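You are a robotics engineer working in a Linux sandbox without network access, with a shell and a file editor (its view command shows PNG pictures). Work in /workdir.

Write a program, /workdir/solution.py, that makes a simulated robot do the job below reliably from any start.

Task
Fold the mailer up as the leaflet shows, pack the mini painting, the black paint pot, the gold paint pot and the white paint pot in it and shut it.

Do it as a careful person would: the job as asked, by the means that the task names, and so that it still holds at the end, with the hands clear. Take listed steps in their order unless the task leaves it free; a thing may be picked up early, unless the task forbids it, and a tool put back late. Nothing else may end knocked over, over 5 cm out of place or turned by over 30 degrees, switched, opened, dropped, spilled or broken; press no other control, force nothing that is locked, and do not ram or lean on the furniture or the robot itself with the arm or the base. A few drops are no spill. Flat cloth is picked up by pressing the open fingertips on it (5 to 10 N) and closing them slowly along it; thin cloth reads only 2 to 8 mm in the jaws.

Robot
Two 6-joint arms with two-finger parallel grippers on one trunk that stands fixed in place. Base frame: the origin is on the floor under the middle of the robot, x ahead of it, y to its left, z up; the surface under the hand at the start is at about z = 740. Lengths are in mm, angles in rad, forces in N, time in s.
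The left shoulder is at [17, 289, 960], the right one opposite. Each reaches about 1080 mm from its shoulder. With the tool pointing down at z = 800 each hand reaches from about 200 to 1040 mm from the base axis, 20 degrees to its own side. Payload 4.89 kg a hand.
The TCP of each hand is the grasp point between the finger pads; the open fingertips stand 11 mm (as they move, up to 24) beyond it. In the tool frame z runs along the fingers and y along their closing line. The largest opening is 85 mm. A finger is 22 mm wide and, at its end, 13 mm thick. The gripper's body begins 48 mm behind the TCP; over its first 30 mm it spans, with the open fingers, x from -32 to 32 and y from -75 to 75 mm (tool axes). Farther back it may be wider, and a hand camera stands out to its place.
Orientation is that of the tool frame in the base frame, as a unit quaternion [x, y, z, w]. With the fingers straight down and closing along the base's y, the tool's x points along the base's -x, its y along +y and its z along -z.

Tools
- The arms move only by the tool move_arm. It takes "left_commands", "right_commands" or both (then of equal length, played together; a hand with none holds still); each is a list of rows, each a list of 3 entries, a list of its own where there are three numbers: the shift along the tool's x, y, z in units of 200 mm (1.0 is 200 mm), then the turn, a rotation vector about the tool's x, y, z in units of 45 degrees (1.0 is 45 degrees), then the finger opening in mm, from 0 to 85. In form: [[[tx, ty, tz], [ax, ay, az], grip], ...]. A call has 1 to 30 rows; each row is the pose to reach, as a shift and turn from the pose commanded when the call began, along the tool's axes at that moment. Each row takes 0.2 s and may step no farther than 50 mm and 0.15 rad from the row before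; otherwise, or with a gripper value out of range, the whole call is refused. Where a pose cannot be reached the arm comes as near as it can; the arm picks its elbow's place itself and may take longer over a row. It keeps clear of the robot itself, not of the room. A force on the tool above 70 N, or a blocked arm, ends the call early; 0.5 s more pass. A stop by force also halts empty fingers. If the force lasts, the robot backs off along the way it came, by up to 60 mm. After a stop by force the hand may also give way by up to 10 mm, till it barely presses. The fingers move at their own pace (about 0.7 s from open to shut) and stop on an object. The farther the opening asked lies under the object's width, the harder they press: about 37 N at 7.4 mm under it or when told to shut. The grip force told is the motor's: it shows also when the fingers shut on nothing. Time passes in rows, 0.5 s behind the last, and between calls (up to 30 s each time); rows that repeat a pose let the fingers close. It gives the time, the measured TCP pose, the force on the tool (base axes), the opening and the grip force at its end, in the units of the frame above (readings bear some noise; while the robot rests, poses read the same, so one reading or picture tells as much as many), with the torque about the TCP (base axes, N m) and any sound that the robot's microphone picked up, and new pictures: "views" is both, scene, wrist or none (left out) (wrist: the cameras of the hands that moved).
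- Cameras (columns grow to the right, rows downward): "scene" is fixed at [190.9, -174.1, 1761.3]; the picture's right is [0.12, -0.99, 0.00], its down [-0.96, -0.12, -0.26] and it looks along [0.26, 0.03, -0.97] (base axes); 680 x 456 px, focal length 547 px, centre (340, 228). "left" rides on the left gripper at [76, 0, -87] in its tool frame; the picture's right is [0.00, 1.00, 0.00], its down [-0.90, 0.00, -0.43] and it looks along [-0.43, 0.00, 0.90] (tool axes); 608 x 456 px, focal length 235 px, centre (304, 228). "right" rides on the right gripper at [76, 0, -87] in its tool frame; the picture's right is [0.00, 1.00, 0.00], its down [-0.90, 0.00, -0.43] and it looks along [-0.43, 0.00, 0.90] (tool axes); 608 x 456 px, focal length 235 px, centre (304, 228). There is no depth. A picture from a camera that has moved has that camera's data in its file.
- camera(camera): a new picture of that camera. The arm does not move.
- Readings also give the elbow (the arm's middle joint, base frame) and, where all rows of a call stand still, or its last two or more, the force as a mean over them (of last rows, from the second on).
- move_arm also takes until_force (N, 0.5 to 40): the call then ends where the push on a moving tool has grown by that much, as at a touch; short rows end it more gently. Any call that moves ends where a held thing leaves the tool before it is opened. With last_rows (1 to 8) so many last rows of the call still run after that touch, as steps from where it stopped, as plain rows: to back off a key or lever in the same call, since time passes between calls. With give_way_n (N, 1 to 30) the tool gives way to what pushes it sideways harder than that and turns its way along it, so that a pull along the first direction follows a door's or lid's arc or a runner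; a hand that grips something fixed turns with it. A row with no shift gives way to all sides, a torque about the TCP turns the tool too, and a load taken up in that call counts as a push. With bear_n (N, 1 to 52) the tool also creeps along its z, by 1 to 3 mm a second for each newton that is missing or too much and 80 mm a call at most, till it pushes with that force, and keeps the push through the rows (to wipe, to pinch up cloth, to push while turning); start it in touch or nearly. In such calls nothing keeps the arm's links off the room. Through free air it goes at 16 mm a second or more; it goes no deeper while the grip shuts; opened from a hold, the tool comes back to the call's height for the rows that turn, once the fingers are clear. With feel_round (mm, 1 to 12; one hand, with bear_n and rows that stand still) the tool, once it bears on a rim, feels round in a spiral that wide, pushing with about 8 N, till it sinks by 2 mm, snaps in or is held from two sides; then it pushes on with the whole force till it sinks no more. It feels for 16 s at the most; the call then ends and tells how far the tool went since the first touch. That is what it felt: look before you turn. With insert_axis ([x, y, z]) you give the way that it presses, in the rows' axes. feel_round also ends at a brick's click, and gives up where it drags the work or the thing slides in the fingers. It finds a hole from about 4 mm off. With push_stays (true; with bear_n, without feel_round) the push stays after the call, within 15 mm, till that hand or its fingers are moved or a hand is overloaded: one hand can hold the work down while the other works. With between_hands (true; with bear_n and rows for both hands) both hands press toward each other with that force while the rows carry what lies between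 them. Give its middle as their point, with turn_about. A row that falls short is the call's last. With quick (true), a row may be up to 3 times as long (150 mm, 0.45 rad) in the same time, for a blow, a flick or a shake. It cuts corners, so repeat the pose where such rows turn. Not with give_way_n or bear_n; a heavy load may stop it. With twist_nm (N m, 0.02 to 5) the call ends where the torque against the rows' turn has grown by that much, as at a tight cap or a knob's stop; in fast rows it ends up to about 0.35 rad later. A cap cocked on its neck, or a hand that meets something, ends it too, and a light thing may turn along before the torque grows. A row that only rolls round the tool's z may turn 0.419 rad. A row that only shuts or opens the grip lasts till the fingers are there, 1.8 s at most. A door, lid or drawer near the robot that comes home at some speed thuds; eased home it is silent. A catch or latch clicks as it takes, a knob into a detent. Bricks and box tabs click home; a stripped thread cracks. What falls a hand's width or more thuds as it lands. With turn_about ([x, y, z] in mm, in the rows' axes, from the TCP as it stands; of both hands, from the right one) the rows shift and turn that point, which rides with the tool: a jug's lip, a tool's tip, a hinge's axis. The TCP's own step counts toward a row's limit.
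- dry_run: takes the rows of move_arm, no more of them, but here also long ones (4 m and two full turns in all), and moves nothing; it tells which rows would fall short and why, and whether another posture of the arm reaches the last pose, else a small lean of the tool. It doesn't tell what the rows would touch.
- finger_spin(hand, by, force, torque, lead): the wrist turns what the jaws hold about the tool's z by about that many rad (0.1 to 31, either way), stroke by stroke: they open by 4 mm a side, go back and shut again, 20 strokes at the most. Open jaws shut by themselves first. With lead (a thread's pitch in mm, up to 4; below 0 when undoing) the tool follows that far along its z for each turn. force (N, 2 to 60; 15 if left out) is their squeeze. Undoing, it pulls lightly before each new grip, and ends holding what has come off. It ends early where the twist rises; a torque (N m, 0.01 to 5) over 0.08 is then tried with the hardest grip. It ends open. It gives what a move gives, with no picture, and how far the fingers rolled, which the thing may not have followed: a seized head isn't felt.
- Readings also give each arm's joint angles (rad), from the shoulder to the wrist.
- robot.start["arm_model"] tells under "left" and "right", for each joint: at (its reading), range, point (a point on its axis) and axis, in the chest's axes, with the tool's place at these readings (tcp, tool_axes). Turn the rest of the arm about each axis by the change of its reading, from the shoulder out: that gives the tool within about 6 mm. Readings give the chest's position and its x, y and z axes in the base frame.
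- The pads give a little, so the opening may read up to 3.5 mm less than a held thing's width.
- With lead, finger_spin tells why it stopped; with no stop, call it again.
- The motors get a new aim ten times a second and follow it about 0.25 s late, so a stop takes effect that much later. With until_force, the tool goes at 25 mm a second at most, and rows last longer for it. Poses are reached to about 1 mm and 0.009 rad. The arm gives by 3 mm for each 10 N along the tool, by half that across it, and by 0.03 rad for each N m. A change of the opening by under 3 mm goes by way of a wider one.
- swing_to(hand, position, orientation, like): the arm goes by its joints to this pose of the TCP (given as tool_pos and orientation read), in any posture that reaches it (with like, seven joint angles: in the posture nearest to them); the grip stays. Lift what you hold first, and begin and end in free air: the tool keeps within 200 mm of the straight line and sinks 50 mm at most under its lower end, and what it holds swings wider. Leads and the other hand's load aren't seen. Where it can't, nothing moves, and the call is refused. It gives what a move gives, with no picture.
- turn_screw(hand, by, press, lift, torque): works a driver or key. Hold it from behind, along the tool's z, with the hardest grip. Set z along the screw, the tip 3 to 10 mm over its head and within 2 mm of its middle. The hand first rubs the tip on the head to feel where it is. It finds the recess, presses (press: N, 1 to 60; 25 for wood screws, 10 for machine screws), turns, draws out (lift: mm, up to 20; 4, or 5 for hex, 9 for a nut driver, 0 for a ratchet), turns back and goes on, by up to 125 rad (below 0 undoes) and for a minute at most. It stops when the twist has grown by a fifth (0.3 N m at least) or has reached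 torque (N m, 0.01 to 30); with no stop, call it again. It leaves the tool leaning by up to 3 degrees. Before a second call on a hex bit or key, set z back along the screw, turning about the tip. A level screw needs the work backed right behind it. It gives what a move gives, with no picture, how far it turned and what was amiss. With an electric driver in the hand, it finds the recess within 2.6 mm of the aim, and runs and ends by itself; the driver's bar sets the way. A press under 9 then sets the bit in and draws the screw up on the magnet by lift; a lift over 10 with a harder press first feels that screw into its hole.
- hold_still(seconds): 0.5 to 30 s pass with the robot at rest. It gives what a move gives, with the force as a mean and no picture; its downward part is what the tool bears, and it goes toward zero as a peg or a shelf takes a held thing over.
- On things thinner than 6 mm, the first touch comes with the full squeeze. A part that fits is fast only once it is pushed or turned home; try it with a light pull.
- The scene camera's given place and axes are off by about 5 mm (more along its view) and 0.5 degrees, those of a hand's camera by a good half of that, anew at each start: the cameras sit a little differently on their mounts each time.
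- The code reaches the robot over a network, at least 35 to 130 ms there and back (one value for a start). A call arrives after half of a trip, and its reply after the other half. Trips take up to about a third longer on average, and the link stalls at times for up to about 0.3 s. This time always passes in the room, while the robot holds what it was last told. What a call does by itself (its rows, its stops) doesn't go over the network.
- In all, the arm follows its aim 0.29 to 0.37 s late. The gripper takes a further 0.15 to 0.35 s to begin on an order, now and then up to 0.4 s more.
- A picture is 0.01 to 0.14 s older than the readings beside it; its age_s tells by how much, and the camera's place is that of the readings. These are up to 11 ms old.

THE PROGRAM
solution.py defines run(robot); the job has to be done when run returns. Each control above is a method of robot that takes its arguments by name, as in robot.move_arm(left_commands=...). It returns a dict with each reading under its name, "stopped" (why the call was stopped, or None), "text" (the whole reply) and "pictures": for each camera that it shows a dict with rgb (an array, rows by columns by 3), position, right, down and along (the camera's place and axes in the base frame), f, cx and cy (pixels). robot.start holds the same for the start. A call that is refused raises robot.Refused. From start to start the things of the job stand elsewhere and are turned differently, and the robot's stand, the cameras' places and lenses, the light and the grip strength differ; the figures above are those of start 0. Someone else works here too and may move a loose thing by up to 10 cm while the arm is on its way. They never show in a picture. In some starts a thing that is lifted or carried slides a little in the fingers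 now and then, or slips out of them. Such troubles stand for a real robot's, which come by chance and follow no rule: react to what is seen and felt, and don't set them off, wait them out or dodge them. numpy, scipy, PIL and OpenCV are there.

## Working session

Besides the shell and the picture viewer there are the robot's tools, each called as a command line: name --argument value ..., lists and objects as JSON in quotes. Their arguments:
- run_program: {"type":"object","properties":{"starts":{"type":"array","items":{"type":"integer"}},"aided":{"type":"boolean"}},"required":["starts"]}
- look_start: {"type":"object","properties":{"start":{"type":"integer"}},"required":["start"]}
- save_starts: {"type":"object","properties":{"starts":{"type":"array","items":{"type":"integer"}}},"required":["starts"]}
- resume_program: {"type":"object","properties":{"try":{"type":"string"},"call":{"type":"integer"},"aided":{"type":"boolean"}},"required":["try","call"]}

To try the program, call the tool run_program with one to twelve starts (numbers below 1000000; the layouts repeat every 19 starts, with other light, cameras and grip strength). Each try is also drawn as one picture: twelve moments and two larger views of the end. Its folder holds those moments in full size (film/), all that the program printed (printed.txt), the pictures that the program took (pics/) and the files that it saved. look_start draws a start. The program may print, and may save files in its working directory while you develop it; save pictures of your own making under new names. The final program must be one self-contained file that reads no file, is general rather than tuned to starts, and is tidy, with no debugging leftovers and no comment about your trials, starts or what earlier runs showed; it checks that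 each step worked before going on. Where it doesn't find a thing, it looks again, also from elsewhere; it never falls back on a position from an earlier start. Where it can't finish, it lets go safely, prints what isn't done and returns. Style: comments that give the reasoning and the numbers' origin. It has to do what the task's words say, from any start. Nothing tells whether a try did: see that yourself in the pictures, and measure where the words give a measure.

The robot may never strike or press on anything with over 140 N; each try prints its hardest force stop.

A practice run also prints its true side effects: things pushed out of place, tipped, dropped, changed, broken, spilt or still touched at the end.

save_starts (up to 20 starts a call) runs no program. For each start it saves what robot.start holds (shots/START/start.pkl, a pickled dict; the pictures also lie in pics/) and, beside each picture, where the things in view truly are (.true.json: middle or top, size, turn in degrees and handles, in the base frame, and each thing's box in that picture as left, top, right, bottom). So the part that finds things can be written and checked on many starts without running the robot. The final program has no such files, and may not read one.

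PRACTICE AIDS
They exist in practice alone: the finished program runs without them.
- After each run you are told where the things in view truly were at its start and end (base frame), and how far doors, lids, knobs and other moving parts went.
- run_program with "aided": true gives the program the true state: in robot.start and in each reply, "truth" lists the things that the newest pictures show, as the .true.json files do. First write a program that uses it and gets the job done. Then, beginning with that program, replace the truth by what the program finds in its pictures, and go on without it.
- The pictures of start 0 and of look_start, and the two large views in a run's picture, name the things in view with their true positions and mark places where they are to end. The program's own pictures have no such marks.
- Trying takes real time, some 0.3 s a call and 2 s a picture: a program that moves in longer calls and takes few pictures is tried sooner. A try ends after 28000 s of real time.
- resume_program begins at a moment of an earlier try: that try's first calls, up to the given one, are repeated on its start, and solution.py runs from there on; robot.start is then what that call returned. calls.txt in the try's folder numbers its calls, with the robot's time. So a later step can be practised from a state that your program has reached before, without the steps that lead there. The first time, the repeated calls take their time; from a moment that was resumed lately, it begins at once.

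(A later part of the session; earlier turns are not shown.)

```bash
cd /workdir && cat src/c_handling.py src/d_fold.py
```

```text
WALL_H, FLAP_LEN, SIDE_LEN = 55.5, 48.0, 114.6
HAND_OF = {1: "right", -1: "left"}
SIDE_OF = {"right": 1, "left": -1}
CLEAR = 221.0
HIGH = 290.0
TRIES = 3
CAMERAS = (*HANDS, "scene")


def mirror(side, deg):
    """A heading meant for the mailer's right side (side 1), as it is on the given side."""
    return deg if side > 0 else 180 - deg


class Handling:
    def __init__(self, robot):
        self.robot, self.arms = robot, Arms(robot)
        self.mounts = {camera: np.zeros(6) for camera in CAMERAS}
        self.box = None
        self.folds = dict.fromkeys(CREASES, 0.0)
        self.holds = set()

    def move(self, ways, **options):
        return self.arms.move({hand: [self.box.place(pose) for pose in poses] for hand, poses in ways.items()}, **options)

    def go(self, hand, *poses, **options):
        return self.move({hand: poses}, **options)

    def pose_of(self, hand):
        return self.box.view(self.arms.sent[hand])

    def force(self, hand):
        return self.arms.force(hand) @ self.box.axes

    @property
    def headroom(self):
        return CLEAR if self.folds["back"] > 20 else 100.0

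    def fly(self, height, **goals):
        """Takes hands to goals in the base frame: up to `height`, across and down. High hands stay above the lid."""
        arms = self.arms
        arms.move({hand: arms.over(hand, goal, max(TABLE + height, min(TABLE + self.headroom, arms.sent[hand].tip[2])))
                   for hand, goal in goals.items()}, rest=2)
        for hand, goal in goals.items():
            if goal.tip[2] > TABLE + 90:
                arms.settle(hand)

    def bring(self, height, **goals):
        self.fly(height, **{hand: self.box.place(goal) for hand, goal in goals.items()})

    def views(self, *cameras):
        hands = [self.arms.measured(hand) for hand in HANDS]
        return [View(camera, self.arms.call("camera", camera=camera)["pictures"][camera], self.mounts[camera], hands)
                for camera in cameras]

    @property
    def state(self):
        return np.r_[self.box.origin[:2], self.box.yaw, [self.folds[crease] for crease in CREASES]]

    def believe(self, state):
        self.box = Frame([*state[:2], TABLE], wrap(state[2]))
        self.folds = dict(zip(CREASES, state[3:]))

    @staticmethod
    def fit(views, state, unsure=()):
        """The state drawn onto the pictures, and the share of its edges that they bear out."""
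        def slack():
            return np.r_[5, 5, 2, np.where(np.abs(state[3:]) > 5, 3.0, 1.0)]
        state = refine(views, state, slack())
        for crease in unsure:
            state = scan(views, state, crease, 130)
        if unsure:
            state = refine(views, state, slack(), (4, 3, 2))
        shown, found = agreement(views, state, reach=2)
        return state, found / max(shown, 60)

    def see(self, views, unsure=(), far=130, spin=45):
        """Finds the mailer where it should be, or else within `far` mm and `spin` degrees of there."""
        state, share = self.fit(views, self.state, unsure)
        if share < 0.72:
            fits = [self.fit(views, place, unsure) for place in search(views, self.state, far, spin)]
            state, share = max([(state, share)] + fits, key=lambda fit: fit[1])
        if share > 0.55:
            self.believe(state)
        return share > 0.55

    def lookout(self, hand, aside=140.0, back=40.0):
        side = SIDE_OF[hand]
        return tips_at(self.box.origin + [-back, -side * aside, CLEAR], aim(180 + side * 50), 85)

    def look(self, unsure=()):
        """Looks at the mailer with the free hands; if they don't find it, from farther off."""
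        free = [hand for hand in HANDS if hand not in self.holds]
        for aside, back, cameras, far in ((140, 40, HANDS, 130), (210, 70, CAMERAS, 250)):
            self.fly(self.headroom, **{hand: self.lookout(hand, aside, back) for hand in free})
            if self.see(self.views(*cameras), unsure, far):
                return
        raise Trouble("the mailer is not to be seen")

    def in_place(self):
        """A glance from wherever the hands are: is the mailer still where it was? It may have been moved."""
        state, share = self.fit(self.views(*HANDS), self.state)
        shift, spin = self.box.offset(Frame([*state[:2], TABLE], state[2]))
        if share > 0.55 and (shift > 3.5 or spin > 1.5):
            self.believe(state)
        return share > 0.55 and shift < 8

    def arrive(self, height, **goals):
        for _ in range(TRIES):
            self.bring(height, **{hand: goal.raised(max(0.0, height - goal.tip[2])) for hand, goal in goals.items()})
            if self.in_place():
                self.move({hand: [goal] for hand, goal in goals.items()}, rest=1)
                return
            self.look()
        raise Trouble("the mailer does not stay in its place")

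    def press(self, hand, touch, newtons, brace=(0.0, 0.0)):
        """Presses on the card and leans `brace` (N, the mailer's axes) against the other hand's push to come."""
        arms, wanted = self.arms, newtons * UP - [*brace, 0.0]
        self.go(hand, touch.raised(-newtons / 3.4), step=8, rest=2)
        for _ in range(4):
            force = self.force(hand)
            if np.abs(force - wanted).max() < 3.5:
                return
            sunk = max(1.0, arms.measured(hand).at[2] - arms.sent[hand].at[2])
            stiffness = np.array([3.0, 3.0, np.clip(force[2] / sunk, 2.0, 3.5)])
            self.go(hand, self.pose_of(hand).shifted(np.clip((force - wanted) / stiffness, -9, 9)), step=8, rest=2)
        if self.force(hand)[2] < 0.7 * newtons:
            raise Trouble("the mailer is not under the holding hand")

    def let_go(self, hand):
        arms = self.arms
        self.holds.discard(hand)
        arms.grip(hand, 30)
        arms.go(hand, arms.sent[hand].shifted(-60 * arms.sent[hand].axes[:, 2]), step=25)

    def withdraw(self):
        """Both hands let go and back off along their fingers, whatever they were at."""
        arms = self.arms
        for hand in HANDS:
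            pose = arms.sent[hand]
            try:
                if pose.grip < arms.gap(hand) - 1.5 or hand in self.holds:
                    arms.grip(hand, min(85, max(30, arms.gap(hand) + 8)))
                if pose.tip[2] < TABLE + CLEAR - 10:
                    arms.go(hand, within_reach(hand, arms.sent[hand].shifted(20 * UP - 60 * pose.axes[:, 2])), step=20)
            except Trouble as trouble:
                print(f"The {hand} hand cannot back off: {trouble}")
        self.holds.clear()

    def repeat(self, failure, step, least=()):
        """Does a step until it goes through and each crease in `least` is seen bent at least that far."""
        for _ in range(TRIES):
            try:
                step()
                if not least:
                    return
            except Trouble as trouble:
                print(f"Setback: {trouble}")
                self.withdraw()
            self.look(least)
            if least and all(self.folds[crease] >= angle for crease, angle in least.items()):
                return
        raise Trouble(failure)

    def survey(self):
        """Finds the flat mailer and the table's edge, and corrects the cameras' places on the mailer's outline."""
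        for shift in (0, 150):
            self.fly(HIGH, left=Pose([520 + shift, 340, 1040], aim(110), 85), right=Pose([520 + shift, -240, 1040], aim(250), 85))
            views = self.views(*CAMERAS)
            fits = [self.fit(views, place) for place in search(views, np.r_[620, 180, 0, np.zeros(len(CREASES))], 300, 180)]
            state, share = max(fits, key=lambda fit: fit[1])
            if share > 0.45:
                break
        else:
            raise Trouble("the flat mailer is not to be seen")
        self.believe(np.r_[state[:3], np.zeros(len(CREASES))])
        self.choose_places(table_edge(views, self.box))

    def choose_places(self, edge):
        def place(x, y, reach, yaw):
            base = ARM_BASES["right"]
            return Frame([x, min(y, base[1] + np.sqrt(reach ** 2 - (x - base[0]) ** 2)), TABLE], yaw)
        self.edge = edge
        self.flat_place = place(max(550.0, edge + 165), 280, 896, 0)
        self.work_place = place(max(500.0, edge + 100), 335, 910, -90)

    def calibrate(self):
        for _ in range(TRIES):
            views = []
            for headings in ((90, 120), (240, 270), (130, 230)):
                self.fly(CLEAR, **{hand: Pose(self.lookout(hand, 150).at, aim(camera), 85) for hand, camera in zip(HANDS, headings)})
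                views += self.views(*HANDS)
            if not self.see(views[-2:]):
                self.look()
                continue
            mounts = {hand: np.zeros(6) for hand in HANDS}
            state = refine(views, self.state, np.r_[20, 20, 10, np.full(len(CREASES), 0.3)], (7, 5, 4, 3, 2, 2, 2), mounts)
            if all(found > 0.75 * shown for shown, found in (agreement([view], state) for view in views)):
                self.mounts.update(mounts)
                self.believe(state)
                return
        raise Trouble("the cameras do not agree on the mailer's outline")

    def route(self, goal):
        """The mailer's frames on its way to `goal`: away from the leaflet and the goods, round, and on."""
        start, spin = self.box, wrap(goal.yaw - self.box.yaw)
        if abs(spin) < 25:
            return [Frame(goal.origin, start.yaw + spin)]
        room = [np.clip(start.origin[0], self.flat_place.origin[0] - 80, self.flat_place.origin[0] - 40), max(start.origin[1], 320.0), TABLE]
        turns = np.linspace(0, spin, 2 + int(abs(spin) / 15))
        return [Frame(room, start.yaw + part) for part in turns] + [Frame(goal.origin, start.yaw + spin)]

    def on_front(self, side, angle, grip=0.0):
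        """The pose that grips the front wall toward one end, with the wall at `angle`."""
        axes = turn([1, 0, 0], 90 - angle) @ aim(mirror(side, 0), 15 if self.folds["back"] > 20 else 0)
        return tips_at([side * 55, -WALL_Y - 22 * cos(angle), MID + 22 * sin(angle)], axes, grip, gap=CARD)

    @staticmethod
    def on_side(side, grip=0.0):
        """The pose that grips a rolled side wall."""
        return tips_at([side * EAR_X, -3, 12], aim(-90, 12), grip, gap=9)

    def steady(self, side):
        """Has that side's hand hold the mailer, by its side wall if that is rolled, and the other hand free."""
        hand, other = HAND_OF[side], HAND_OF[-side]
        if other in self.holds:
            self.let_go(other)
            self.look()
        if hand in self.holds:
            return
        self.fly(CLEAR, **{other: self.lookout(other, 240)})
        rolled = self.folds["inner", side] > 60
        grasp = self.on_side(side, 32) if rolled else self.on_front(side, self.folds["front"], 36)
        above = grasp.shifted((-65 if rolled else -50) * grasp.axes[:, 2])
        self.arrive(100, **{hand: above.shifted([side * 55, -20, 28])})
        self.go(hand, above, rest=1)
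        self.go(hand, grasp, step=20, rest=1)
        self.arms.grip(hand, 0)
        self.holds.add(hand)
        if abs(self.arms.gap(hand) - (9 if rolled else CARD)) > (3 if rolled else 1.8):
            raise Trouble("the wall is not in the fingers")

    def carry(self, goal, keep_hold):
        """Slides the mailer by its front wall, with the left hand."""
        self.steady(-1)
        self.fly(CLEAR, right=self.lookout("right", 330))
        held, way = self.pose_of("left"), self.route(goal)
        try:
            self.arms.go("left", *[frame.place(held) for frame in way], step=30, rest=2, carrying=True)
        finally:
            hand = self.arms.sent["left"]
            axes = hand.axes @ held.axes.T
            self.box = Frame([*(hand.at - axes @ held.at)[:2], TABLE], np.degrees(np.arctan2(axes[1, 0], axes[0, 0])))
        if not keep_hold:
            self.let_go("left")
        self.look()
        shift, spin = self.box.offset(goal)
        if shift > 20 or spin > 6:
            raise Trouble("the mailer did not follow the hand")


def holder(x, y, toward, lean, grip=0.0):
    """The pose, leaning over its camera, whose fingertips' lowest edge just touches the card at x, y."""
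    return tips_at([x, y, CARD], aim(toward, lean), grip, spot=(PAD_HALF_WIDTH, 0.0))


class Crease:
    """Poses of the shut fingers outside a crease at `hinge`, whose panel points to the heading `out`."""

    def __init__(self, hinge, out):
        self.hinge, self.out = np.array([*hinge, 0.0]), out

    def __call__(self, u, z, lean=0.0):
        """Their inner tip edge is u from the crease and z above the table."""
        return tips_at(self.hinge + u * heading(self.out) + z * UP, aim(self.out, lean), spot=(-PAD_HALF_WIDTH, 0.0))

    def behind(self, angle, r, lean=0.0):
        return self(r * cos(angle) + MID * sin(angle), MID + r * sin(angle) - MID * cos(angle), lean)

    def rising(self, length, lean=0.0):
        return [self((length - 4) * cos(a) + MID * sin(a), max(3.0, length * sin(a) - 11), lean * np.clip((a - 20) / 45, 0, 1))
                for a in range(14, 87, 6)]


class Folding(Handling):
    def lift_edge(self, hand, at, length, push=17.0):
        r = u = length - push / 2.0
        self.go(hand, at(length + 8, -1.4), step=8, rest=1)
        for _ in range(4):
            self.go(hand, at(u, -1.4), step=5, rest=2)
            force = self.force(hand) @ heading(at.out)
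            if abs(force - push) < push / 5:
                break
            u = np.clip(u - np.clip((push - force) / 2.2, -4, 4), r - 7, r + 7)
        shift = u - r
        self.go(hand, *[at(shift + r * cos(a), (r + 2) * sin(a)) for a in (3, 6, 10, 14, 19, 24, 30, 36, 43)], step=length / 7)
        self.go(hand, at(shift + length * 0.98, length * 0.35), at(shift + length + 3, max(3.0, length * 0.25 - 11)), step=15)

    def raise_front(self):
        touch, at = holder(-30, 26, np.clip(90 - self.box.yaw, 90, 180), 33), Crease((28, -WALL_Y), -90)
        self.arrive(100, left=touch.raised(15), right=at(WALL_H + 8, 15))
        self.press("left", touch, 40, (0, -7))
        if self.folds["front"] < 12:
            self.lift_edge("right", at, WALL_H)
        lean = next((lean for lean in (0, 8, 16) if overreach("right", self.box.place(at.behind(151, 42, lean)))[0] < 0), 24)
        self.go("right", *at.rising(WALL_H, lean), *[at.behind(a, 42, lean) for a in np.linspace(90, 151, 8)], step=9, rest=3)
        self.arms.wait(8)
        self.go("right", *[at.behind(a, 42, lean) for a in (135, 118, 100)], at(22, 45, lean), at(25, 90, lean), step=20)
        self.go("left", touch.raised(20), touch.shifted(20 * UP - 110 * touch.axes[:, 2]))
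        self.folds["front"] = 83

    def raise_flap(self):
        touch, at = holder(0, 135, -90, 33, 85), Crease((0, FLAP_Y), 90)
        self.arrive(100, right=touch.raised(15), left=at(FLAP_LEN + 8, 15))
        self.press("right", touch, 38, (0, 7))
        if self.folds["flap"] < 12:
            self.lift_edge("left", at, FLAP_LEN)
        self.go("left", *at.rising(FLAP_LEN), at.behind(90, 35), at.behind(100, 35), step=9, rest=2)
        self.go("left", at(56, 35), step=25)
        self.go("right", touch.raised(20), touch.shifted(20 * UP - 90 * touch.axes[:, 2]))
        self.folds["flap"] = 48

    def raise_back(self):
        touch, at, reach = holder(-143, -15, 190, 24), Crease((-55, WALL_Y), 90), FLAP_Y - WALL_Y
        self.arrive(100, right=touch.raised(15), left=at(reach + 50, 18, 15))
        self.press("right", touch, 30)
        if self.folds["back"] < 15:
            def on_flap(a):
                return at((reach + 2) * cos(a) - 17 * sin(a), MID + (reach + 2) * sin(a) + 17 * cos(a), 15)
            self.go("left", on_flap(0), step=10, rest=2)
            self.go("left", *[on_flap(a) for a in range(5, 61, 5)], step=15, rest=2)
            self.go("left", *[on_flap(a) for a in (50, 40, 30)], at(reach + 15, 85, 25), at(reach + 10, 25, 33), step=30)

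        def behind(a):
            return at.behind(a, np.interp(a, [75, 115], [135, 44]), np.interp(a, [100, 140], [33, 10]))
        under = [at(reach * cos(a) - 10, MID + reach * sin(a) - 17, 33) for a in range(15, 61, 9)]
        self.go("left", *under, behind(67), behind(75), step=25, rest=2)
        self.go("left", *[behind(a) for a in np.linspace(81, 155, 11)], step=18, rest=3)
        self.arms.wait(8)
        self.go("left", *[at.behind(a, 44, lean) for a, lean in ((135, 15), (120, 22), (105, 28))],
                at(25, 45, 33), at(100, 80, 20), step=25)
        self.go("right", touch.shifted([-10, 0, 30]), touch.shifted([-20, -100, 100]))
        self.folds.update({"back": 87, "lid": 3, ("back ear", 1): -8, ("back ear", -1): -8})

    def tuck_ear(self, side, end):
        hand = HAND_OF[side]

        def at(angle, off=0.0):
            along, out = heading(mirror(side, -end * angle)), heading(mirror(side, end * (90 - angle)))
            if end > 0:
                axes = aim(mirror(side, -np.clip(angle, 0, 90)), np.interp(angle, [40, 120], [35, 22]))
            else:
                axes = turn([0, side, 0], np.interp(angle, [95, 155], [29, 5])) @ aim(-90, np.interp(angle, [95, 155], [3, 9]))
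            half = PAD_HALF_WIDTH * abs(axes[:, 0] @ out) + PAD_THICKNESS * abs(axes[:, 1] @ out)
            radius = np.interp(angle, [40, 80], [41, 35]) if end > 0 else 35
            return tips_at([side * EAR_X, end * WALL_Y, 13 if end > 0 else 25] + radius * along + (MID + half + off) * out, axes)
        self.bring(90, **{hand: at(-25, 8).shifted([side * 40, 0, 0])})
        self.go(hand, at(-25, 8), *[at(a) for a in range(-20, 171, 10)], step=15, rest=3)
        self.arms.wait(5)
        self.go(hand, *[at(a) for a in (150, 135, 120, 105, 90)], at(85, 12), step=20)

    def tuck_ears(self, side):
        self.steady(-side)
        for end, ear in ((1, ("back ear", side)), (-1, ("front ear", side))):
            if self.folds[ear] < 80:
                self.tuck_ear(side, end)
                self.folds[ear] = 98

    def square_back(self, side):
        hand = HAND_OF[side]

        def at(x, y):
            return tips_at([side * x, y, 110], aim(mirror(side, 0), 8))
        self.bring(110, **{hand: at(190, 110)})
        self.go(hand, at(108, 110))
        self.go(hand, at(108, WALL_Y + PAD_THICKNESS - 2), step=12, rest=2)
        self.go(hand, at(108, 85), at(190, 85))
        self.folds["back"] = 88

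    def lift_side(self, side):
        hand, other = HAND_OF[side], HAND_OF[-side]
        self.steady(-side)
        if self.folds["inner", -side] > 60:
            pivot = SIDE_X + MID
        else:
            pivot = SIDE_X + SIDE_LEN
            self.square_back(side)
        at, held = Crease((side * SIDE_X, -20), mirror(side, 0)), self.pose_of(other)
        tilt = np.degrees(np.arcsin(38 / (pivot + SIDE_X + SIDE_LEN)))
        self.bring(90, **{hand: at(SIDE_LEN + 15, 15, 33)})
        self.go(other, held.swung(np.array([-side * pivot, 0, 0]), [0, -side, 0], tilt), step=8, rest=1)
        self.go(hand, at(SIDE_LEN - 14, 15, 33), step=15, rest=1)
        under = [at(SIDE_LEN * cos(a) - 10, MID + SIDE_LEN * sin(a) - 17, 33) for a in range(19, 61, 7)]
        self.move({other: [held], hand: under[:1]}, step=6)
        self.go(hand, *under[1:], at.behind(66, 100, 33), at.behind(78, 100, 22), at.behind(90, 100, 10), step=15, rest=3)
        self.go(hand, at.behind(70, 100, 20), at(SIDE_LEN, 85, 20))
        self.folds.update({("outer", side): 42, ("top", side): 1, ("inner", side): 1})

    def roll_in(self, side):
        hand = HAND_OF[side]
        self.steady(-side)
        if self.folds["inner", -side] < 60:
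            self.go(HAND_OF[-side], self.on_front(-side, 89))

        def pusher(x, z, y=-14.0, gap=43.0):
            """The pose with the inner finger's back at x and its tip at z."""
            return tips_at([side * x, y, z], aim(-90, 12), gap, spot=(0, side * (PAD_THICKNESS + gap / 2)))
        self.bring(140, **{hand: pusher(SIDE_X + SIDE_LEN + 5, 50)})
        self.go(hand, *[pusher(SIDE_X + SIDE_LEN * cos(a) + MID, SIDE_LEN * sin(a) - 14) for a in range(34, 91, 8)], step=18)
        self.go(hand, *[pusher(EAR_X + 44 * cos(a) + 3 * sin(a), 57 + 44 * sin(a) - 2 * cos(a)) for a in range(100, 181, 10)], step=12)
        self.go(hand, pusher(43, 38, -8), pusher(43, 19, -3), step=8, rest=1)
        for gap, z in ((32, 16), (21, 16), (14, 14), (9, 12)):
            self.go(hand, pusher(SIDE_X + MID + 1 - gap - PAD_THICKNESS, z, -3, gap), rest=1)
        self.go(hand, self.on_side(side), rest=2)
        self.holds.add(hand)
        if not 7 < self.arms.gap(hand) < 12:
            self.folds.update({("outer", side): 54, ("top", side): 54, ("inner", side): 54})
            raise Trouble("the inner wall did not come down beside the outer one")
        self.folds.update({"front": 89, "back": 85})
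        self.folds.update({(name, side): 90 for name in ("front ear", "back ear", "outer", "top", "inner")})

    def seat_tabs(self):
        on = {HAND_OF[side]: tips_at([side * 86, -5, TOP], aim(-90, 8), spot=(PAD_HALF_WIDTH, 0.0)) for side in (1, -1)}
        for attempt in range(TRIES):
            for side in (1, -1) if attempt else ():
                self.steady(side)
            for hand in sorted(self.holds, reverse=True):
                self.let_go(hand)
            self.arrive(100, **{hand: pose.raised(12) for hand, pose in on.items()})
            self.move({hand: [pose.raised(-8)] for hand, pose in on.items()}, step=6, rest=5)
            self.move({hand: [pose.raised(30)] for hand, pose in on.items()})
            if self.arms.clicks >= 2:
                return
        print("The tabs were not heard to click.")

    def fold_tray(self):
        self.repeat("the front wall does not stand", self.raise_front, {"front": 72})
        self.repeat("the mailer does not slide", partial(self.carry, self.flat_place, keep_hold=False))
        self.repeat("the tuck flap does not bend", self.raise_flap, {"flap": 32})
        self.repeat("the back wall does not stand", self.raise_back, {"back": 78})
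        self.repeat("the mailer does not slide", partial(self.carry, self.work_place, keep_hold=True))
        for side in (1, -1):
            self.repeat("the ears do not stay in", partial(self.tuck_ears, side), {("back ear", side): 80, ("front ear", side): 80})
        for side in (-1, 1):
            self.repeat("a side wall does not rise", partial(self.lift_side, side), {("outer", side): 28})
            self.repeat("an inner wall does not go down", partial(self.roll_in, side))
        self.repeat("the tabs do not lock", self.seat_tabs, {("outer", 1): 82, ("outer", -1): 82})
```

```bash
cd /workdir && cat src/e_pack.py src/f_shut.py
```

```text
TOP = 58.0
BOARD = TABLE + 6
FLOOR = TABLE + CARD
FINGER = 13.0


def reach_in(x, y, z, lean, grip=0.0, gap=None, cant=0.0):
    """The fingertips at x, y, z in the mailer. Higher up the hand leans more, to pass the flap that hangs over."""
    return tips_at([x, y, z], turn([0, -1, 0], cant) @ aim(-90, lean + np.interp(z, [18, 33], [0, 11])), grip, gap)


class Berth:
    """How a good gets to its place: the hand's lean, the grip's depth, where it goes down, is let go and ends."""

    def __init__(self, good, lean, depth, way, end, cant=0.0):
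        self.good, self.lean, self.depth, self.way, self.end, self.cant = good, lean, depth, way, end, cant

    def grasp(self, camera, grip):
        good = self.good
        return tips_at(good.frame.origin + (good.height - self.depth) * UP, aim(camera, self.lean), grip, good.width)

    def held(self, x, y, z, grip=0.0):
        """The hand's pose with the middle of the good's foot at x, y, z in the mailer."""
        rise = self.good.height - self.depth + self.good.width / 2 * sin(self.cant)
        return reach_in(x, y, z + rise, self.lean, grip, self.good.width, self.cant)


class Packing(Folding):
    def __init__(self, robot):
        super().__init__(robot)
        self.goods = painting, black, gold, white = make_goods()
        self.berths = [Berth(painting, 6, 10, [(-8, -18)], -32),
                       Berth(black, 22, 12, [(18, 25), (18, 28.5), (-20, 28.5)], -42),
                       Berth(gold, 22, 12, [(20, 24), (20, 28)], 20),
                       Berth(white, 6, 9, [(38, -21)], 40, cant=9)]

    def inside(self, frame):
        return np.all(np.abs(self.box.local(frame.origin)[:2]) < (80, 48)) and self.folds["inner", 1] > 60

    def spot(self, good, views, near, far):
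        """Where the pictures show a good within `far` mm of the frame `near`, on whatever it stands on; or None."""
        found = good.find(views, near, far)
        if found is None:
            return None
        frame, view = found
        ground = FLOOR if self.inside(frame) else BOARD if good.on_board(view, frame) else TABLE
        if abs(ground - frame.origin[2]) > 0.1:
            found = good.find([view], Frame([*frame.origin[:2], ground], 0), 14)
        return found and found[0]

    def overlook(self, goods):
        """Looks for goods from above the leaflet. Its drawings can pass for one, but not in one place from two sides."""
        sightings = {good: {} for good in goods}
        for good in goods:
            good.frame = None
        for x, y, camera in ((130, -130, 180), (150, -190, 240), (170, 40, 210), (260, -120, 150)):
            self.fly(HIGH, right=tips_at([self.edge + x, y, TABLE + HIGH], aim(camera), 85))
            for view, good in product(self.views("scene", "right"), goods):
                frame = good.frame or self.spot(good, [view], Frame([self.edge + 250, -50, BOARD], 0), 400)
                if frame is not None:
                    seen = sightings[good]
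                    seen[tuple(view.eye.round(-1))] = frame
                    if sum(frame.offset(other)[0] < 15 for other in seen.values()) > 1:
                        good.frame = frame
            if all(good.frame for good in goods):
                return

    def close_up(self, good):
        """Looks for a good from near by, within 130 mm of where it was."""
        for camera in (180, 240):
            self.fly(110, right=tips_at(good.frame.origin + 20 * heading(camera) + 170 * UP, aim(camera), 85))
            frame = self.spot(good, self.views("right"), good.frame, 130)
            if frame is not None:
                good.frame = frame
                return True
        return False

    def look_in(self, good):
        """Looks into the mailer, with the camera over its opening; tells whether the good lies there."""
        for x in (66, 100):
            self.bring(100, right=tips_at([x, -68, 100], aim(180), 85))
            views = self.views(*HANDS)
            self.see(views)
            frame = self.spot(good, views[1:], Frame(self.box.world([0, 0, CARD]), 0), 66)
            if frame is not None and self.inside(frame):
                good.frame = frame
                return True
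        return False

    def hunt(self, good):
        """Looks for a good where it was last, in the mailer, and then all over the table."""
        if good.frame is not None and not self.inside(good.frame) and self.close_up(good) or self.look_in(good):
            return
        self.overlook([good])
        if good.frame is None:
            raise Trouble(f"the {good.name} is not to be seen")

    def grasp_heading(self, good):
        if self.inside(good.frame):
            return self.box.yaw - 90
        if not good.round:
            return 180 + wrap(good.frame.yaw - 180, 180)
        others = [other.frame.origin for other in self.goods if other is not good and other.frame is not None]

        def merit(camera):
            fingers = good.frame.origin + np.outer([40, -40], heading(camera + 90))
            wrist = np.linalg.norm((good.frame.origin + 110 * heading(camera) - ARM_BASES["right"])[:2])
            return cdist(fingers, np.reshape(others, (-1, 3))).min(initial=60) - abs(camera - 180) / 20 + min(0, wrist - 290)
        return max(range(120, 241, 15), key=merit)

    def pick(self, berth):
        arms, good = self.arms, berth.good
        for _ in range(TRIES):
            self.hunt(good)
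            opening = min(85, good.width + (10 if self.inside(good.frame) else 18))
            grasp = berth.grasp(self.grasp_heading(good), opening)
            self.fly(110, right=grasp.raised(55))
            frame = self.spot(good, self.views("right"), good.frame, 30)
            if frame is not None and frame.offset(good.frame)[0] < 7:
                break
        else:
            raise Trouble(f"the {good.name} does not stay in its place")
        arms.go("right", grasp.raised(22), rest=1)
        if arms.go("right", grasp, step=5, until_force=8):
            raise Trouble(f"the fingers landed on something beside the {good.name}")
        arms.grip("right", 0)
        if abs(arms.gap("right") - good.width) > 4:
            raise Trouble(f"the {good.name} is not in the fingers")

    def put_in(self, berth):
        arms, good, (x, y) = self.arms, berth.good, berth.way[0]
        if self.inside(good.frame):
            self.go("right", self.pose_of("right").raised(28), step=15, carrying=True)
        else:
            self.go("right", self.pose_of("right").raised(32), berth.held(190, -10, 40), step=30, rest=1, carrying=True)
            if not self.see(self.views(*HANDS)):
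                raise Trouble("the mailer is not to be seen")
            self.go("right", berth.held(170, -10, 72), berth.held(x, min(y, 0), 72), step=30, carrying=True)
        self.go("right", berth.held(x, y, 31), step=14, rest=1, carrying=True)
        self.go("right", berth.held(x, y, 20), berth.held(x, y, CARD + 1.2), step=5, until_force=8, carrying=True)
        height = self.pose_of("right").at[2] - berth.held(x, y, 0).at[2]
        if height > 12:
            raise Trouble(f"the {good.name} does not reach the mailer's floor")
        self.go("right", *[berth.held(*point, height) for point in berth.way], step=6, rest=1, carrying=True)
        arms.grip("right", good.width + 4)
        self.go("right", *[berth.held(*berth.way[-1], z, good.width + 4) for z in (8, 20, 31)], step=12)
        self.go("right", reach_in(10, -25, 85, 6, good.width + 4))

    def set_down(self, good):
        """After a setback: lowers what the hand still holds onto what is below, and notes where the good is."""
        arms = self.arms
        if arms.sent["right"].grip == 0 and arms.gap("right") > 30:
            pose = arms.sent["right"]
            arms.go("right", pose.raised(TABLE + 8 - pose.tip[2]), step=10, until_force=6)
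        good.frame = Frame([*arms.sent["right"].tip[:2], BOARD], 0)

    def nudge(self, berth):
        """Pushes a good along the mailer's floor to its end, with shut fingers."""
        good = berth.good
        x, y, _ = self.box.local(good.frame.origin)
        behind = np.sign(x - berth.end) * (good.width / 2 + FINGER)

        def at(x, z):
            return reach_in(x, np.clip(y, -25, 29), z, np.interp(y, [-18, 20], [6, 22]))
        start, end = x + behind * 1.12, berth.end + behind
        self.go("right", reach_in(10, -25, 85, 6), at(start, 38), rest=2)
        if self.go("right", at(start, 30), at(start, 12), step=6, until_force=8):
            raise Trouble(f"there is no room for the fingers beside the {good.name}")
        self.go("right", at(end, 12), step=10, rest=1)
        self.go("right", at(end + behind / 8, 14), at(end + behind / 8, 38), reach_in(10, -25, 85, 6))

    def astray(self, berth):
        """How far a good is from its end, along the mailer and across it."""
        return np.abs(self.box.local(berth.good.frame.origin)[:2] - [berth.end, berth.way[-1][1]])

    def pack(self, berth):
        good = berth.good
        self.fly(CLEAR, left=self.lookout("left", 220))
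        if good.frame is None or not self.inside(good.frame) or not self.look_in(good) or self.astray(berth)[1] > 8:
            try:
                self.pick(berth)
                self.put_in(berth)
            except Trouble:
                self.set_down(good)
                raise
            good.frame = Frame(self.box.world([*berth.way[-1], CARD]), 0)
        for _ in range(TRIES):
            if not self.look_in(good):
                raise Trouble(f"the {good.name} is not in the mailer")
            if self.astray(berth)[0] < 4.5:
                break
            self.nudge(berth)
        self.bring(100, right=tips_at([200, -60, 130], aim(-90), 85))

    def pack_all(self):
        self.overlook(self.goods)
        for berth in self.berths:
            self.repeat(f"the {berth.good.name} is not packed", partial(self.pack, berth))
        self.look()


LID_LEN = FLAP_Y - LID_Y
SINK = 3.5
HINGE_Z = MID + LID_Y - WALL_Y


def on_lid(angle, s, lean, gap):
    """The rear finger's edge on the lid's outside, s from the flap's crease."""
    def way(deg):
        return np.array([0.0, -sin(deg), cos(deg)])
    point = [-10.0, WALL_Y, HINGE_Z] + (LID_LEN - s) * way(angle) + (MID - SINK) * way(angle - 90)
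    return tips_at(point, aim(180, lean, -90), gap, spot=(0.0, gap / 2))


def astride(angle, flap, s, gap=56.0):
    """The front finger's edge on the flap, s from its crease, and the rear finger's on the lid."""
    along, under = s * cos(flap) + MID * sin(flap), s * sin(flap) - MID * cos(flap) + MID - SINK
    slant = np.degrees(np.arcsin(under / gap))
    return on_lid(angle, gap * cos(slant) - along, angle + slant - 90, gap)


class Shutting(Packing):
    def fold_wing(self, side):
        hand, other = HAND_OF[side], HAND_OF[-side]

        def at(x, y, gap=46.0):
            """The front finger's inner edge at x, y from the wing's crease."""
            return tips_at([side * (WING_X + x), WALL_Y + y, 112], aim(mirror(side, 0), 50), gap, spot=(0.0, side * gap / 2))
        grasp = tips_at([side * 10, -WALL_Y, 34], aim(mirror(-side, 0), 15), 26, gap=CARD)
        above = grasp.shifted(-40 * grasp.axes[:, 2])
        way_in = [above.shifted([-side * 190, -45, 20]), above.shifted([0, -25, 5]), above]
        self.arrive(110, **{other: way_in[0], hand: at(110, -40)})
        self.go(other, *way_in[1:], rest=1)
        self.go(other, grasp, step=20, rest=1)
        self.arms.grip(other, 0)
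        if abs(self.arms.gap(other) - CARD) > 1.8:
            raise Trouble("the front wall is not in the fingers")
        self.go(hand, at(110, 40), at(36, 40), rest=1)
        self.go(hand, at(36, 18), at(38, 5), at(38, -8), at(34, -20), at(22, -27), at(10, -29), step=10)
        self.go(hand, at(-3, -33), at(-13, -31), step=8, rest=1)
        self.go(hand, at(-22, -24, 34), at(-28, -17, 22), at(-30, -13, 18), step=6, rest=3)
        self.arms.wait(5)
        self.go(hand, at(-15, -31), at(0, -36), at(110, -40), step=25)
        self.arms.grip(other, 24)
        self.go(other, *way_in[::-1], step=30)
        self.folds.update({("wing", side): 92, "back": 90, "lid": -1, "flap": 42})

    def shut(self):
        touch = tips_at([SIDE_X + MID, -12, TOP + MID], aim(0, 25), 50, spot=(-3.0, 0.0))
        self.arrive(130, right=touch.shifted([60, 0, 20]))
        self.go("right", touch.raised(15), rest=1)
        self.press("right", touch, 25, (-4, 0))
        self.bring(205, left=on_lid(-8, 17, -20, 85).shifted([0, 6, 0]))
        self.go("left", *[on_lid(a, 17, -20 - a / 10, 85) for a in range(-4, 53, 7)], step=12, rest=1)
        self.go("left", on_lid(52, 18, -24, 56), step=6, rest=2)
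        for flap in (40, 55, 70, 85, 100, 110, 118):
            self.go("left", astride(52, flap, 38), step=6, rest=1)
        for angle, flap, s in ((58, 116, 36), (64, 113, 32), (70, 109, 26), (76, 104, 17), (82, 100, 8)):
            self.go("left", astride(angle, flap, s), step=5, rest=1)
        self.go("left", on_lid(84, 57, -3, 68), on_lid(85, 57, -8, 85), step=6, rest=2)
        self.go("left", on_lid(91, 57, -10, 85), step=4, rest=4)
        self.go("left", self.pose_of("left").raised(12), step=4)
        self.go("left", self.pose_of("left").raised(80), step=20)
        self.go("right", touch.raised(40))
        self.folds.update({"lid": 90, "back": 90, "flap": 89})

    def press_home(self):
        touch = tips_at([0, -26, TOP], aim(180))
        self.arrive(100, left=touch.raised(22))
        self.go("left", touch.raised(-6), step=3, until_force=10)
        self.arms.wait(3)
        height = self.pose_of("left").tip[2]
        self.go("left", self.pose_of("left").raised(12), step=4)
        if height > TOP + 5:
            raise Trouble("something is in the lid's way")

    def close(self):
        for side in (1, -1):
            self.repeat("a wing does not stay in", partial(self.fold_wing, side), {("wing", side): 80})
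        self.repeat("the flap does not go in", self.shut, {"lid": 76})
        self.repeat("the lid does not stay shut", self.press_home, {"lid": 86})


def run(robot):
    job = Shutting(robot)
    try:
        job.survey()
        job.calibrate()
        job.fold_tray()
        job.pack_all()
        job.close()
        print("The mailer is folded, packed and shut.")
    except (Trouble, robot.Refused) as trouble:
        job.withdraw()
        print(f"Not done: {trouble}.")
```

```bash
cd /workdir && cat dev/dbg.py dev/vt.py dev/s2.py mk.sh last.sh; ls runs/046_start90 runs/046_start90/* | head -60
```

```text
# ---- development helpers
import os, json, time, sys, pickle
np.set_printoptions(precision=1, suppress=True, linewidth=200)
_log=open('log.txt','w')
def log(*a,**k):
    _log.write(' '.join(str(x) for x in a)+'\n'); _log.flush()
_print=print
def print(*a):
    log('  PRINT',*a); _print(*[str(x)[:150] for x in a])
SHORT={'front wall':'F','back wall':'B','lid':'Lid','tuck flap':'T','left front ear':'lfe','right front ear':'rfe','left back ear':'lbe','right back ear':'rbe','left outer wall':'lo','left wall top':'lt','left inner wall':'li','right outer wall':'ro','right wall top':'rt','right inner wall':'ri','left lid wing':'lw','right lid wing':'rw'}
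KEY={'front wall':'front','back wall':'back','lid':'lid','tuck flap':'flap'}
for _s,_n in ((1,'right'),(-1,'left')):
    for _a,_b in (('front ear','front ear'),('back ear','back ear'),('outer wall','outer'),('wall top','top'),('inner wall','inner'),('lid wing','wing')): KEY[_n+' '+_a]=(_b,_s)
START=int(os.getcwd().split('start')[-1]) if 'start' in os.getcwd() else -1
class Spy:
    def __init__(s,r):
        s.r=r; s.start=r.start; s.Refused=r.Refused; s.n=0; s.T={t['name']:t for t in r.start.get('truth',[])}; s.clock=r.start['clock']; s.job=None; s.last={}; s.shots=0; s.seen={}
    def __getattr__(s,k):
        f=getattr(s.r,k)
        def g(*a,**kw):
            rep=f(*a,**kw); s.n+=1; s.clock=rep.get('clock',s.clock)
            if 'truth' in rep: s.T={t['name']:t for t in rep['truth']}; s.seen.update(s.T)
            if rep.get('stopped'): log('   STOP',s.n,rep['stopped'][:100])
            for l in rep.get('text','').splitlines():
                if 'sound' in l or 'heard' in l or 'click' in l: log('   SOUND',s.n,l)
            return rep
        return g
def true_frame(T):
    m=T['mailer']; yaws=[m['yaw']]
    for k,d in (('front wall',180),('back wall',0),('left outer wall',90),('right outer wall',-90),('lid',0),('tuck flap',0)):
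        if 'mailer '+k in T:
            a=T['mailer '+k]['axis']; yaws.append(m['yaw']+wrap(np.degrees(np.arctan2(a[1],a[0]))-d-m['yaw'])); break
    return Frame([m['centre'][0],m['centre'][1],740.],np.mean(yaws))
def changed(spy):
    """true angles and place that changed since they were last logged"""
    T=spy.T; now={v:T['mailer '+k]['now'] for k,v in SHORT.items() if 'mailer '+k in T}; out=[]
        if abs(v-spy.last.get(k,0))>1.6: out.append(f"{k}={v:.0f}"); spy.last[k]=v
    for n,t in T.items():
        if n=='mailer' or 'paint' in n:
            p=np.array([*t['centre'],t['yaw'],t['tilt']])
            if np.abs(p-spy.last.get(n,1e3)).max()>1.1:
                spy.last[n]=p; q=p[:3] if n=='mailer' or spy.job.box is None else (true_frame(T) if 'mailer' in T else spy.job.box).local(p[:3])
                out.append(f"{n[:4]}@{q.round().astype(int)}{t['yaw']:.0f}t{t['tilt']}")
    return ' '.join(out)
def caller():
    f=sys._getframe(2)
    while f.f_code.co_name in ('go','move','bring','fly','grip','_move','<dictcomp>','<genexpr>','<listcomp>','see','_see'): f=f.f_back
    return f"{f.f_code.co_name}:{f.f_lineno}"
_arms_move=Arms.move
def _move(self,ways,*a,**k):
    try: return _arms_move(self,ways,*a,**k)
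    finally:
        spy=self.robot; X=spy.job.box or Frame([0,0,740],0); s=f"{spy.clock:.0f}s #{spy.n} {caller()} {changed(spy)}"
        for h in HANDS:
            F=X.axes.T@self.force(h); p=self.measured(h)
            if h in ways: s+=f" | {h[0]}{X.local(p.tip).round().astype(int)} g{self.gap(h):.1f}"+(f" F{F.round().astype(int)}" if np.abs(F).max()>1.6 else '')
        log(s)
Arms.move=_move
_settle0=Arms.settle
def _settle(self,h):
    was=h in self.adrift; e=self.measured(h).at-self.sent[h].at; _settle0(self,h)
    if was: log('   PIN',h,e,self.measured(h).at-self.sent[h].at,'REFUSED' if h in self.adrift else '')
    elif np.linalg.norm(e)>5.5: log('   OFF',h,e)
Arms.settle=_settle
_views0=Handling.views
def _views(self,*cams):
    spy=self.robot; spy.seen={}; V=_views0(self,*cams); spy.T=dict(spy.seen); spy.shots+=1; pics={}
    for v in V:
        p=dict(v.picture); p['png']=cv2.imencode('.png',np.asarray(p.pop('rgb'))[...,::-1])[1]; pics[v.camera]=p
    f=sys._getframe(1)
    pickle.dump(dict(tag=f.f_code.co_name+'<'+f.f_back.f_code.co_name,pics=pics,truth=spy.T,folds=dict(self.folds),box=self.box and (self.box.origin,self.box.yaw),mounts=dict(self.mounts),
                     hands={h:(self.arms.measured(h).at,self.arms.measured(h).axes,self.arms.gap(h)) for h in HANDS}),open(f'shot{spy.shots:03d}.pkl','wb'))
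    return V
Handling.views=_views
FALLBACK=False
_fit0=Handling.fit; _shares=[]
def _fit(*a,**k):
    r=_fit0(*a,**k); _shares.append(round(float(r[1]),2)); return r
Handling.fit=staticmethod(_fit)
def compare(self,tag,ok,unsure=()):
    spy=self.robot; T=spy.T; s=f"  SEE {spy.shots} {tag} {ok} {_shares}"; _shares.clear()
    s+=' '+' '.join(f"{SHORT[k]}~{self.folds[v]:.0f}" for k,v in KEY.items() if v in unsure)
    if 'mailer' in T:
        X=true_frame(T); s+=f" err{(self.box.origin-X.origin)[:2]} {wrap(self.box.yaw-X.yaw):.1f}"; d,a=self.box.offset(X); bad=d>4.5 or a>2.5
        if bad and FALLBACK and ok: self.box=X
        for k,v in KEY.items():
            if 'mailer '+k in T:
                t=T['mailer '+k]['now']; e=abs(t-self.folds[v])
                if e>(5 if v in unsure else 9): s+=f" {SHORT[k]}:{self.folds[v]:.0f}/{t:.0f}"
                if e>8 and v in unsure:
                    bad=True
                    if FALLBACK: self.folds[v]=t
        if bad: s+=' WRONG'
    else: s+=f" at{self.box.origin[:2]} {self.box.yaw:.1f}"
    log(s,changed(spy))
_see0=Handling.see
def _see(self,views,unsure=(),*a,**k):
    ok=_see0(self,views,unsure,*a,**k); compare(self,caller()+'<'+sys._getframe(2).f_code.co_name,ok,unsure); return ok
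Handling.see=_see
_in0=Handling.in_place
def _in(self):
    ok=_in0(self); compare(self,'glance<'+sys._getframe(2).f_code.co_name,ok); return ok
Handling.in_place=_in
_cal0=Handling.calibrate
def _cal(self):
    log('  EDGE',self.edge,_shares); _cal0(self); compare(self,f"calibrated {[m.round(2).tolist() for m in self.mounts.values()]}",True)
Handling.calibrate=_cal
_spot0=Packing.spot
def _spot(self,good,views,near,far):
    f=_spot0(self,good,views,near,far); spy=self.robot; s=f"  SPOT {spy.shots} {good.name[:4]} {sys._getframe(1).f_code.co_name} "
    s+='none' if f is None else f"{self.box.local(f.origin)}"+('' if good.round else f" {wrap(f.yaw-self.box.yaw,180):.0f}")
    if good.name in spy.T and f is not None:
        t=spy.T[good.name]; e=f.origin-[*t['centre'][:2],t['foot_top_z'][0]]; s+=f" err{e}"+('' if good.round else f" {wrap(f.yaw-t['yaw'],180):.0f}")
        if np.abs(e).max()>(16 if far>200 else 4.5): s+=' WRONG'
    log(s,changed(spy)); return f
Packing.spot=_spot
_init0=Shutting.__init__
def _init(self,robot):
    spy=Spy(robot); spy.job=self; _init0(self,spy)
Shutting.__init__=_init
"""offline vision tests"""
import sys,time; sys.path.insert(0,'/workdir/dev')
from sh import *
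for f in sorted(glob.glob('/workdir/src/*.py')): exec(compile(open(f).read(),f,'exec'))
np.set_printoptions(precision=1, suppress=True, linewidth=200)
_d=open('/workdir/dev/dbg.py').read(); exec(_d[_d.index('SHORT='):_d.index('START=')]); exec(_d[_d.index('def true_frame'):_d.index('def changed')])
NAME={v:SHORT[k] for k,v in KEY.items()}
def views_of(d,mounts,cams=('left','right')): return [View(c,d['pics'][c],mounts.get(c,np.zeros(6)),[Pose(*d['hands'][h]) for h in HANDS]) for c in cams if c in d['pics']]
def true_state(d):
    T=d['truth']; X=true_frame(T) if 'mailer' in T else Frame(*d['box']); f=dict(d['folds'])
    for k,v in KEY.items():
        if 'mailer '+k in T: f[v]=T['mailer '+k]['now']
    return np.r_[X.origin[:2],X.yaw,[f.get(c,0) for c in CREASES]]
def believed(d): return np.r_[d['box'][0][:2],d['box'][1],[d['folds'].get(c,0) for c in CREASES]]
def draw(view,state,zoom=3,pad=15,size=None):
    shows,faces,normals,px,off,cl=view.edges(state,1.5)
    p=px[shows] if shows.any() else np.array([[300,200]]); lo=np.maximum(p.min(0)-pad,0).astype(int); hi=np.minimum(p.max(0)+pad,view.level.shape[::-1]).astype(int)
    if size: zoom=size/max(hi-lo)
    im=cv2.resize(view.rgb[lo[1]:hi[1],lo[0]:hi[0]].astype(np.uint8),None,fx=zoom,fy=zoom,interpolation=cv2.INTER_CUBIC)
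    for q,c in zip(px[shows],cl[shows]): cv2.circle(im,tuple(np.rint(((q-lo+0.5)*zoom-0.5)*16).astype(int)),20,(0,255,0) if c>0.5 else (255,0,0),-1,cv2.LINE_AA,4)
    return im
def diff(s,t,lim=4):
    e=s-t; return f"d{e[:3]} "+' '.join(f"{NAME[c]}:{s[3+i]:.0f}/{t[3+i]:.0f}" for i,c in enumerate(CREASES) if abs(e[3+i])>lim)

#!/bin/bash
cd /workdir; cat src/*.py dev/dbg.py dev/$1.py > solution.py; python3 -m py_compile solution.py; date +%T
#!/bin/bash
d=$(ls -d /workdir/runs/* | tail -1); echo $d $(date +%T); cut -c1-220 $d/log.txt | tail -${1:-60}
runs/046_start90/calls.txt
runs/046_start90/film.png
runs/046_start90/log.txt
runs/046_start90/printed.txt
runs/046_start90/shot001.pkl
runs/046_start90/shot002.pkl
runs/046_start90/shot003.pkl
runs/046_start90/shot004.pkl
runs/046_start90/shot005.pkl
runs/046_start90/shot006.pkl
runs/046_start90/shot007.pkl
runs/046_start90/shot008.pkl
runs/046_start90/shot009.pkl
runs/046_start90/shot010.pkl
runs/046_start90/shot011.pkl
runs/046_start90/shot012.pkl
runs/046_start90/shot013.pkl
runs/046_start90/shot014.pkl
runs/046_start90/shot015.pkl
runs/046_start90/shot016.pkl
runs/046_start90/shot017.pkl
runs/046_start90/shot018.pkl
runs/046_start90/shot019.pkl
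runs/046_start90/shot020.pkl
runs/046_start90/shot021.pkl
runs/046_start90/shot022.pkl
runs/046_start90/shot023.pkl
runs/046_start90/shot024.pkl
runs/046_start90/shot025.pkl
runs/046_start90/shot026.pkl
runs/046_start90/shot027.pkl
runs/046_start90/shot028.pkl
runs/046_start90/shot029.pkl
runs/046_start90/shot030.pkl
runs/046_start90/shot031.pkl
runs/046_start90/shot032.pkl
runs/046_start90/shot033.pkl
runs/046_start90/shot034.pkl
runs/046_start90/shot035.pkl
runs/046_start90/shot036.pkl
runs/046_start90/shot037.pkl
runs/046_start90/shot038.pkl
runs/046_start90/shot039.pkl
runs/046_start90/shot040.pkl
runs/046_start90/shot041.pkl
runs/046_start90/shot042.pkl
runs/046_start90/shot043.pkl
runs/046_start90/shot044.pkl
runs/046_start90/shot045.pkl
runs/046_start90/shot046.pkl
runs/046_start90/shot047.pkl
runs/046_start90/shot048.pkl
runs/046_start90/shot049.pkl
runs/046_start90/shot050.pkl
runs/046_start90/solution.py

runs/046_start90:
calls.txt
film
film.png
```

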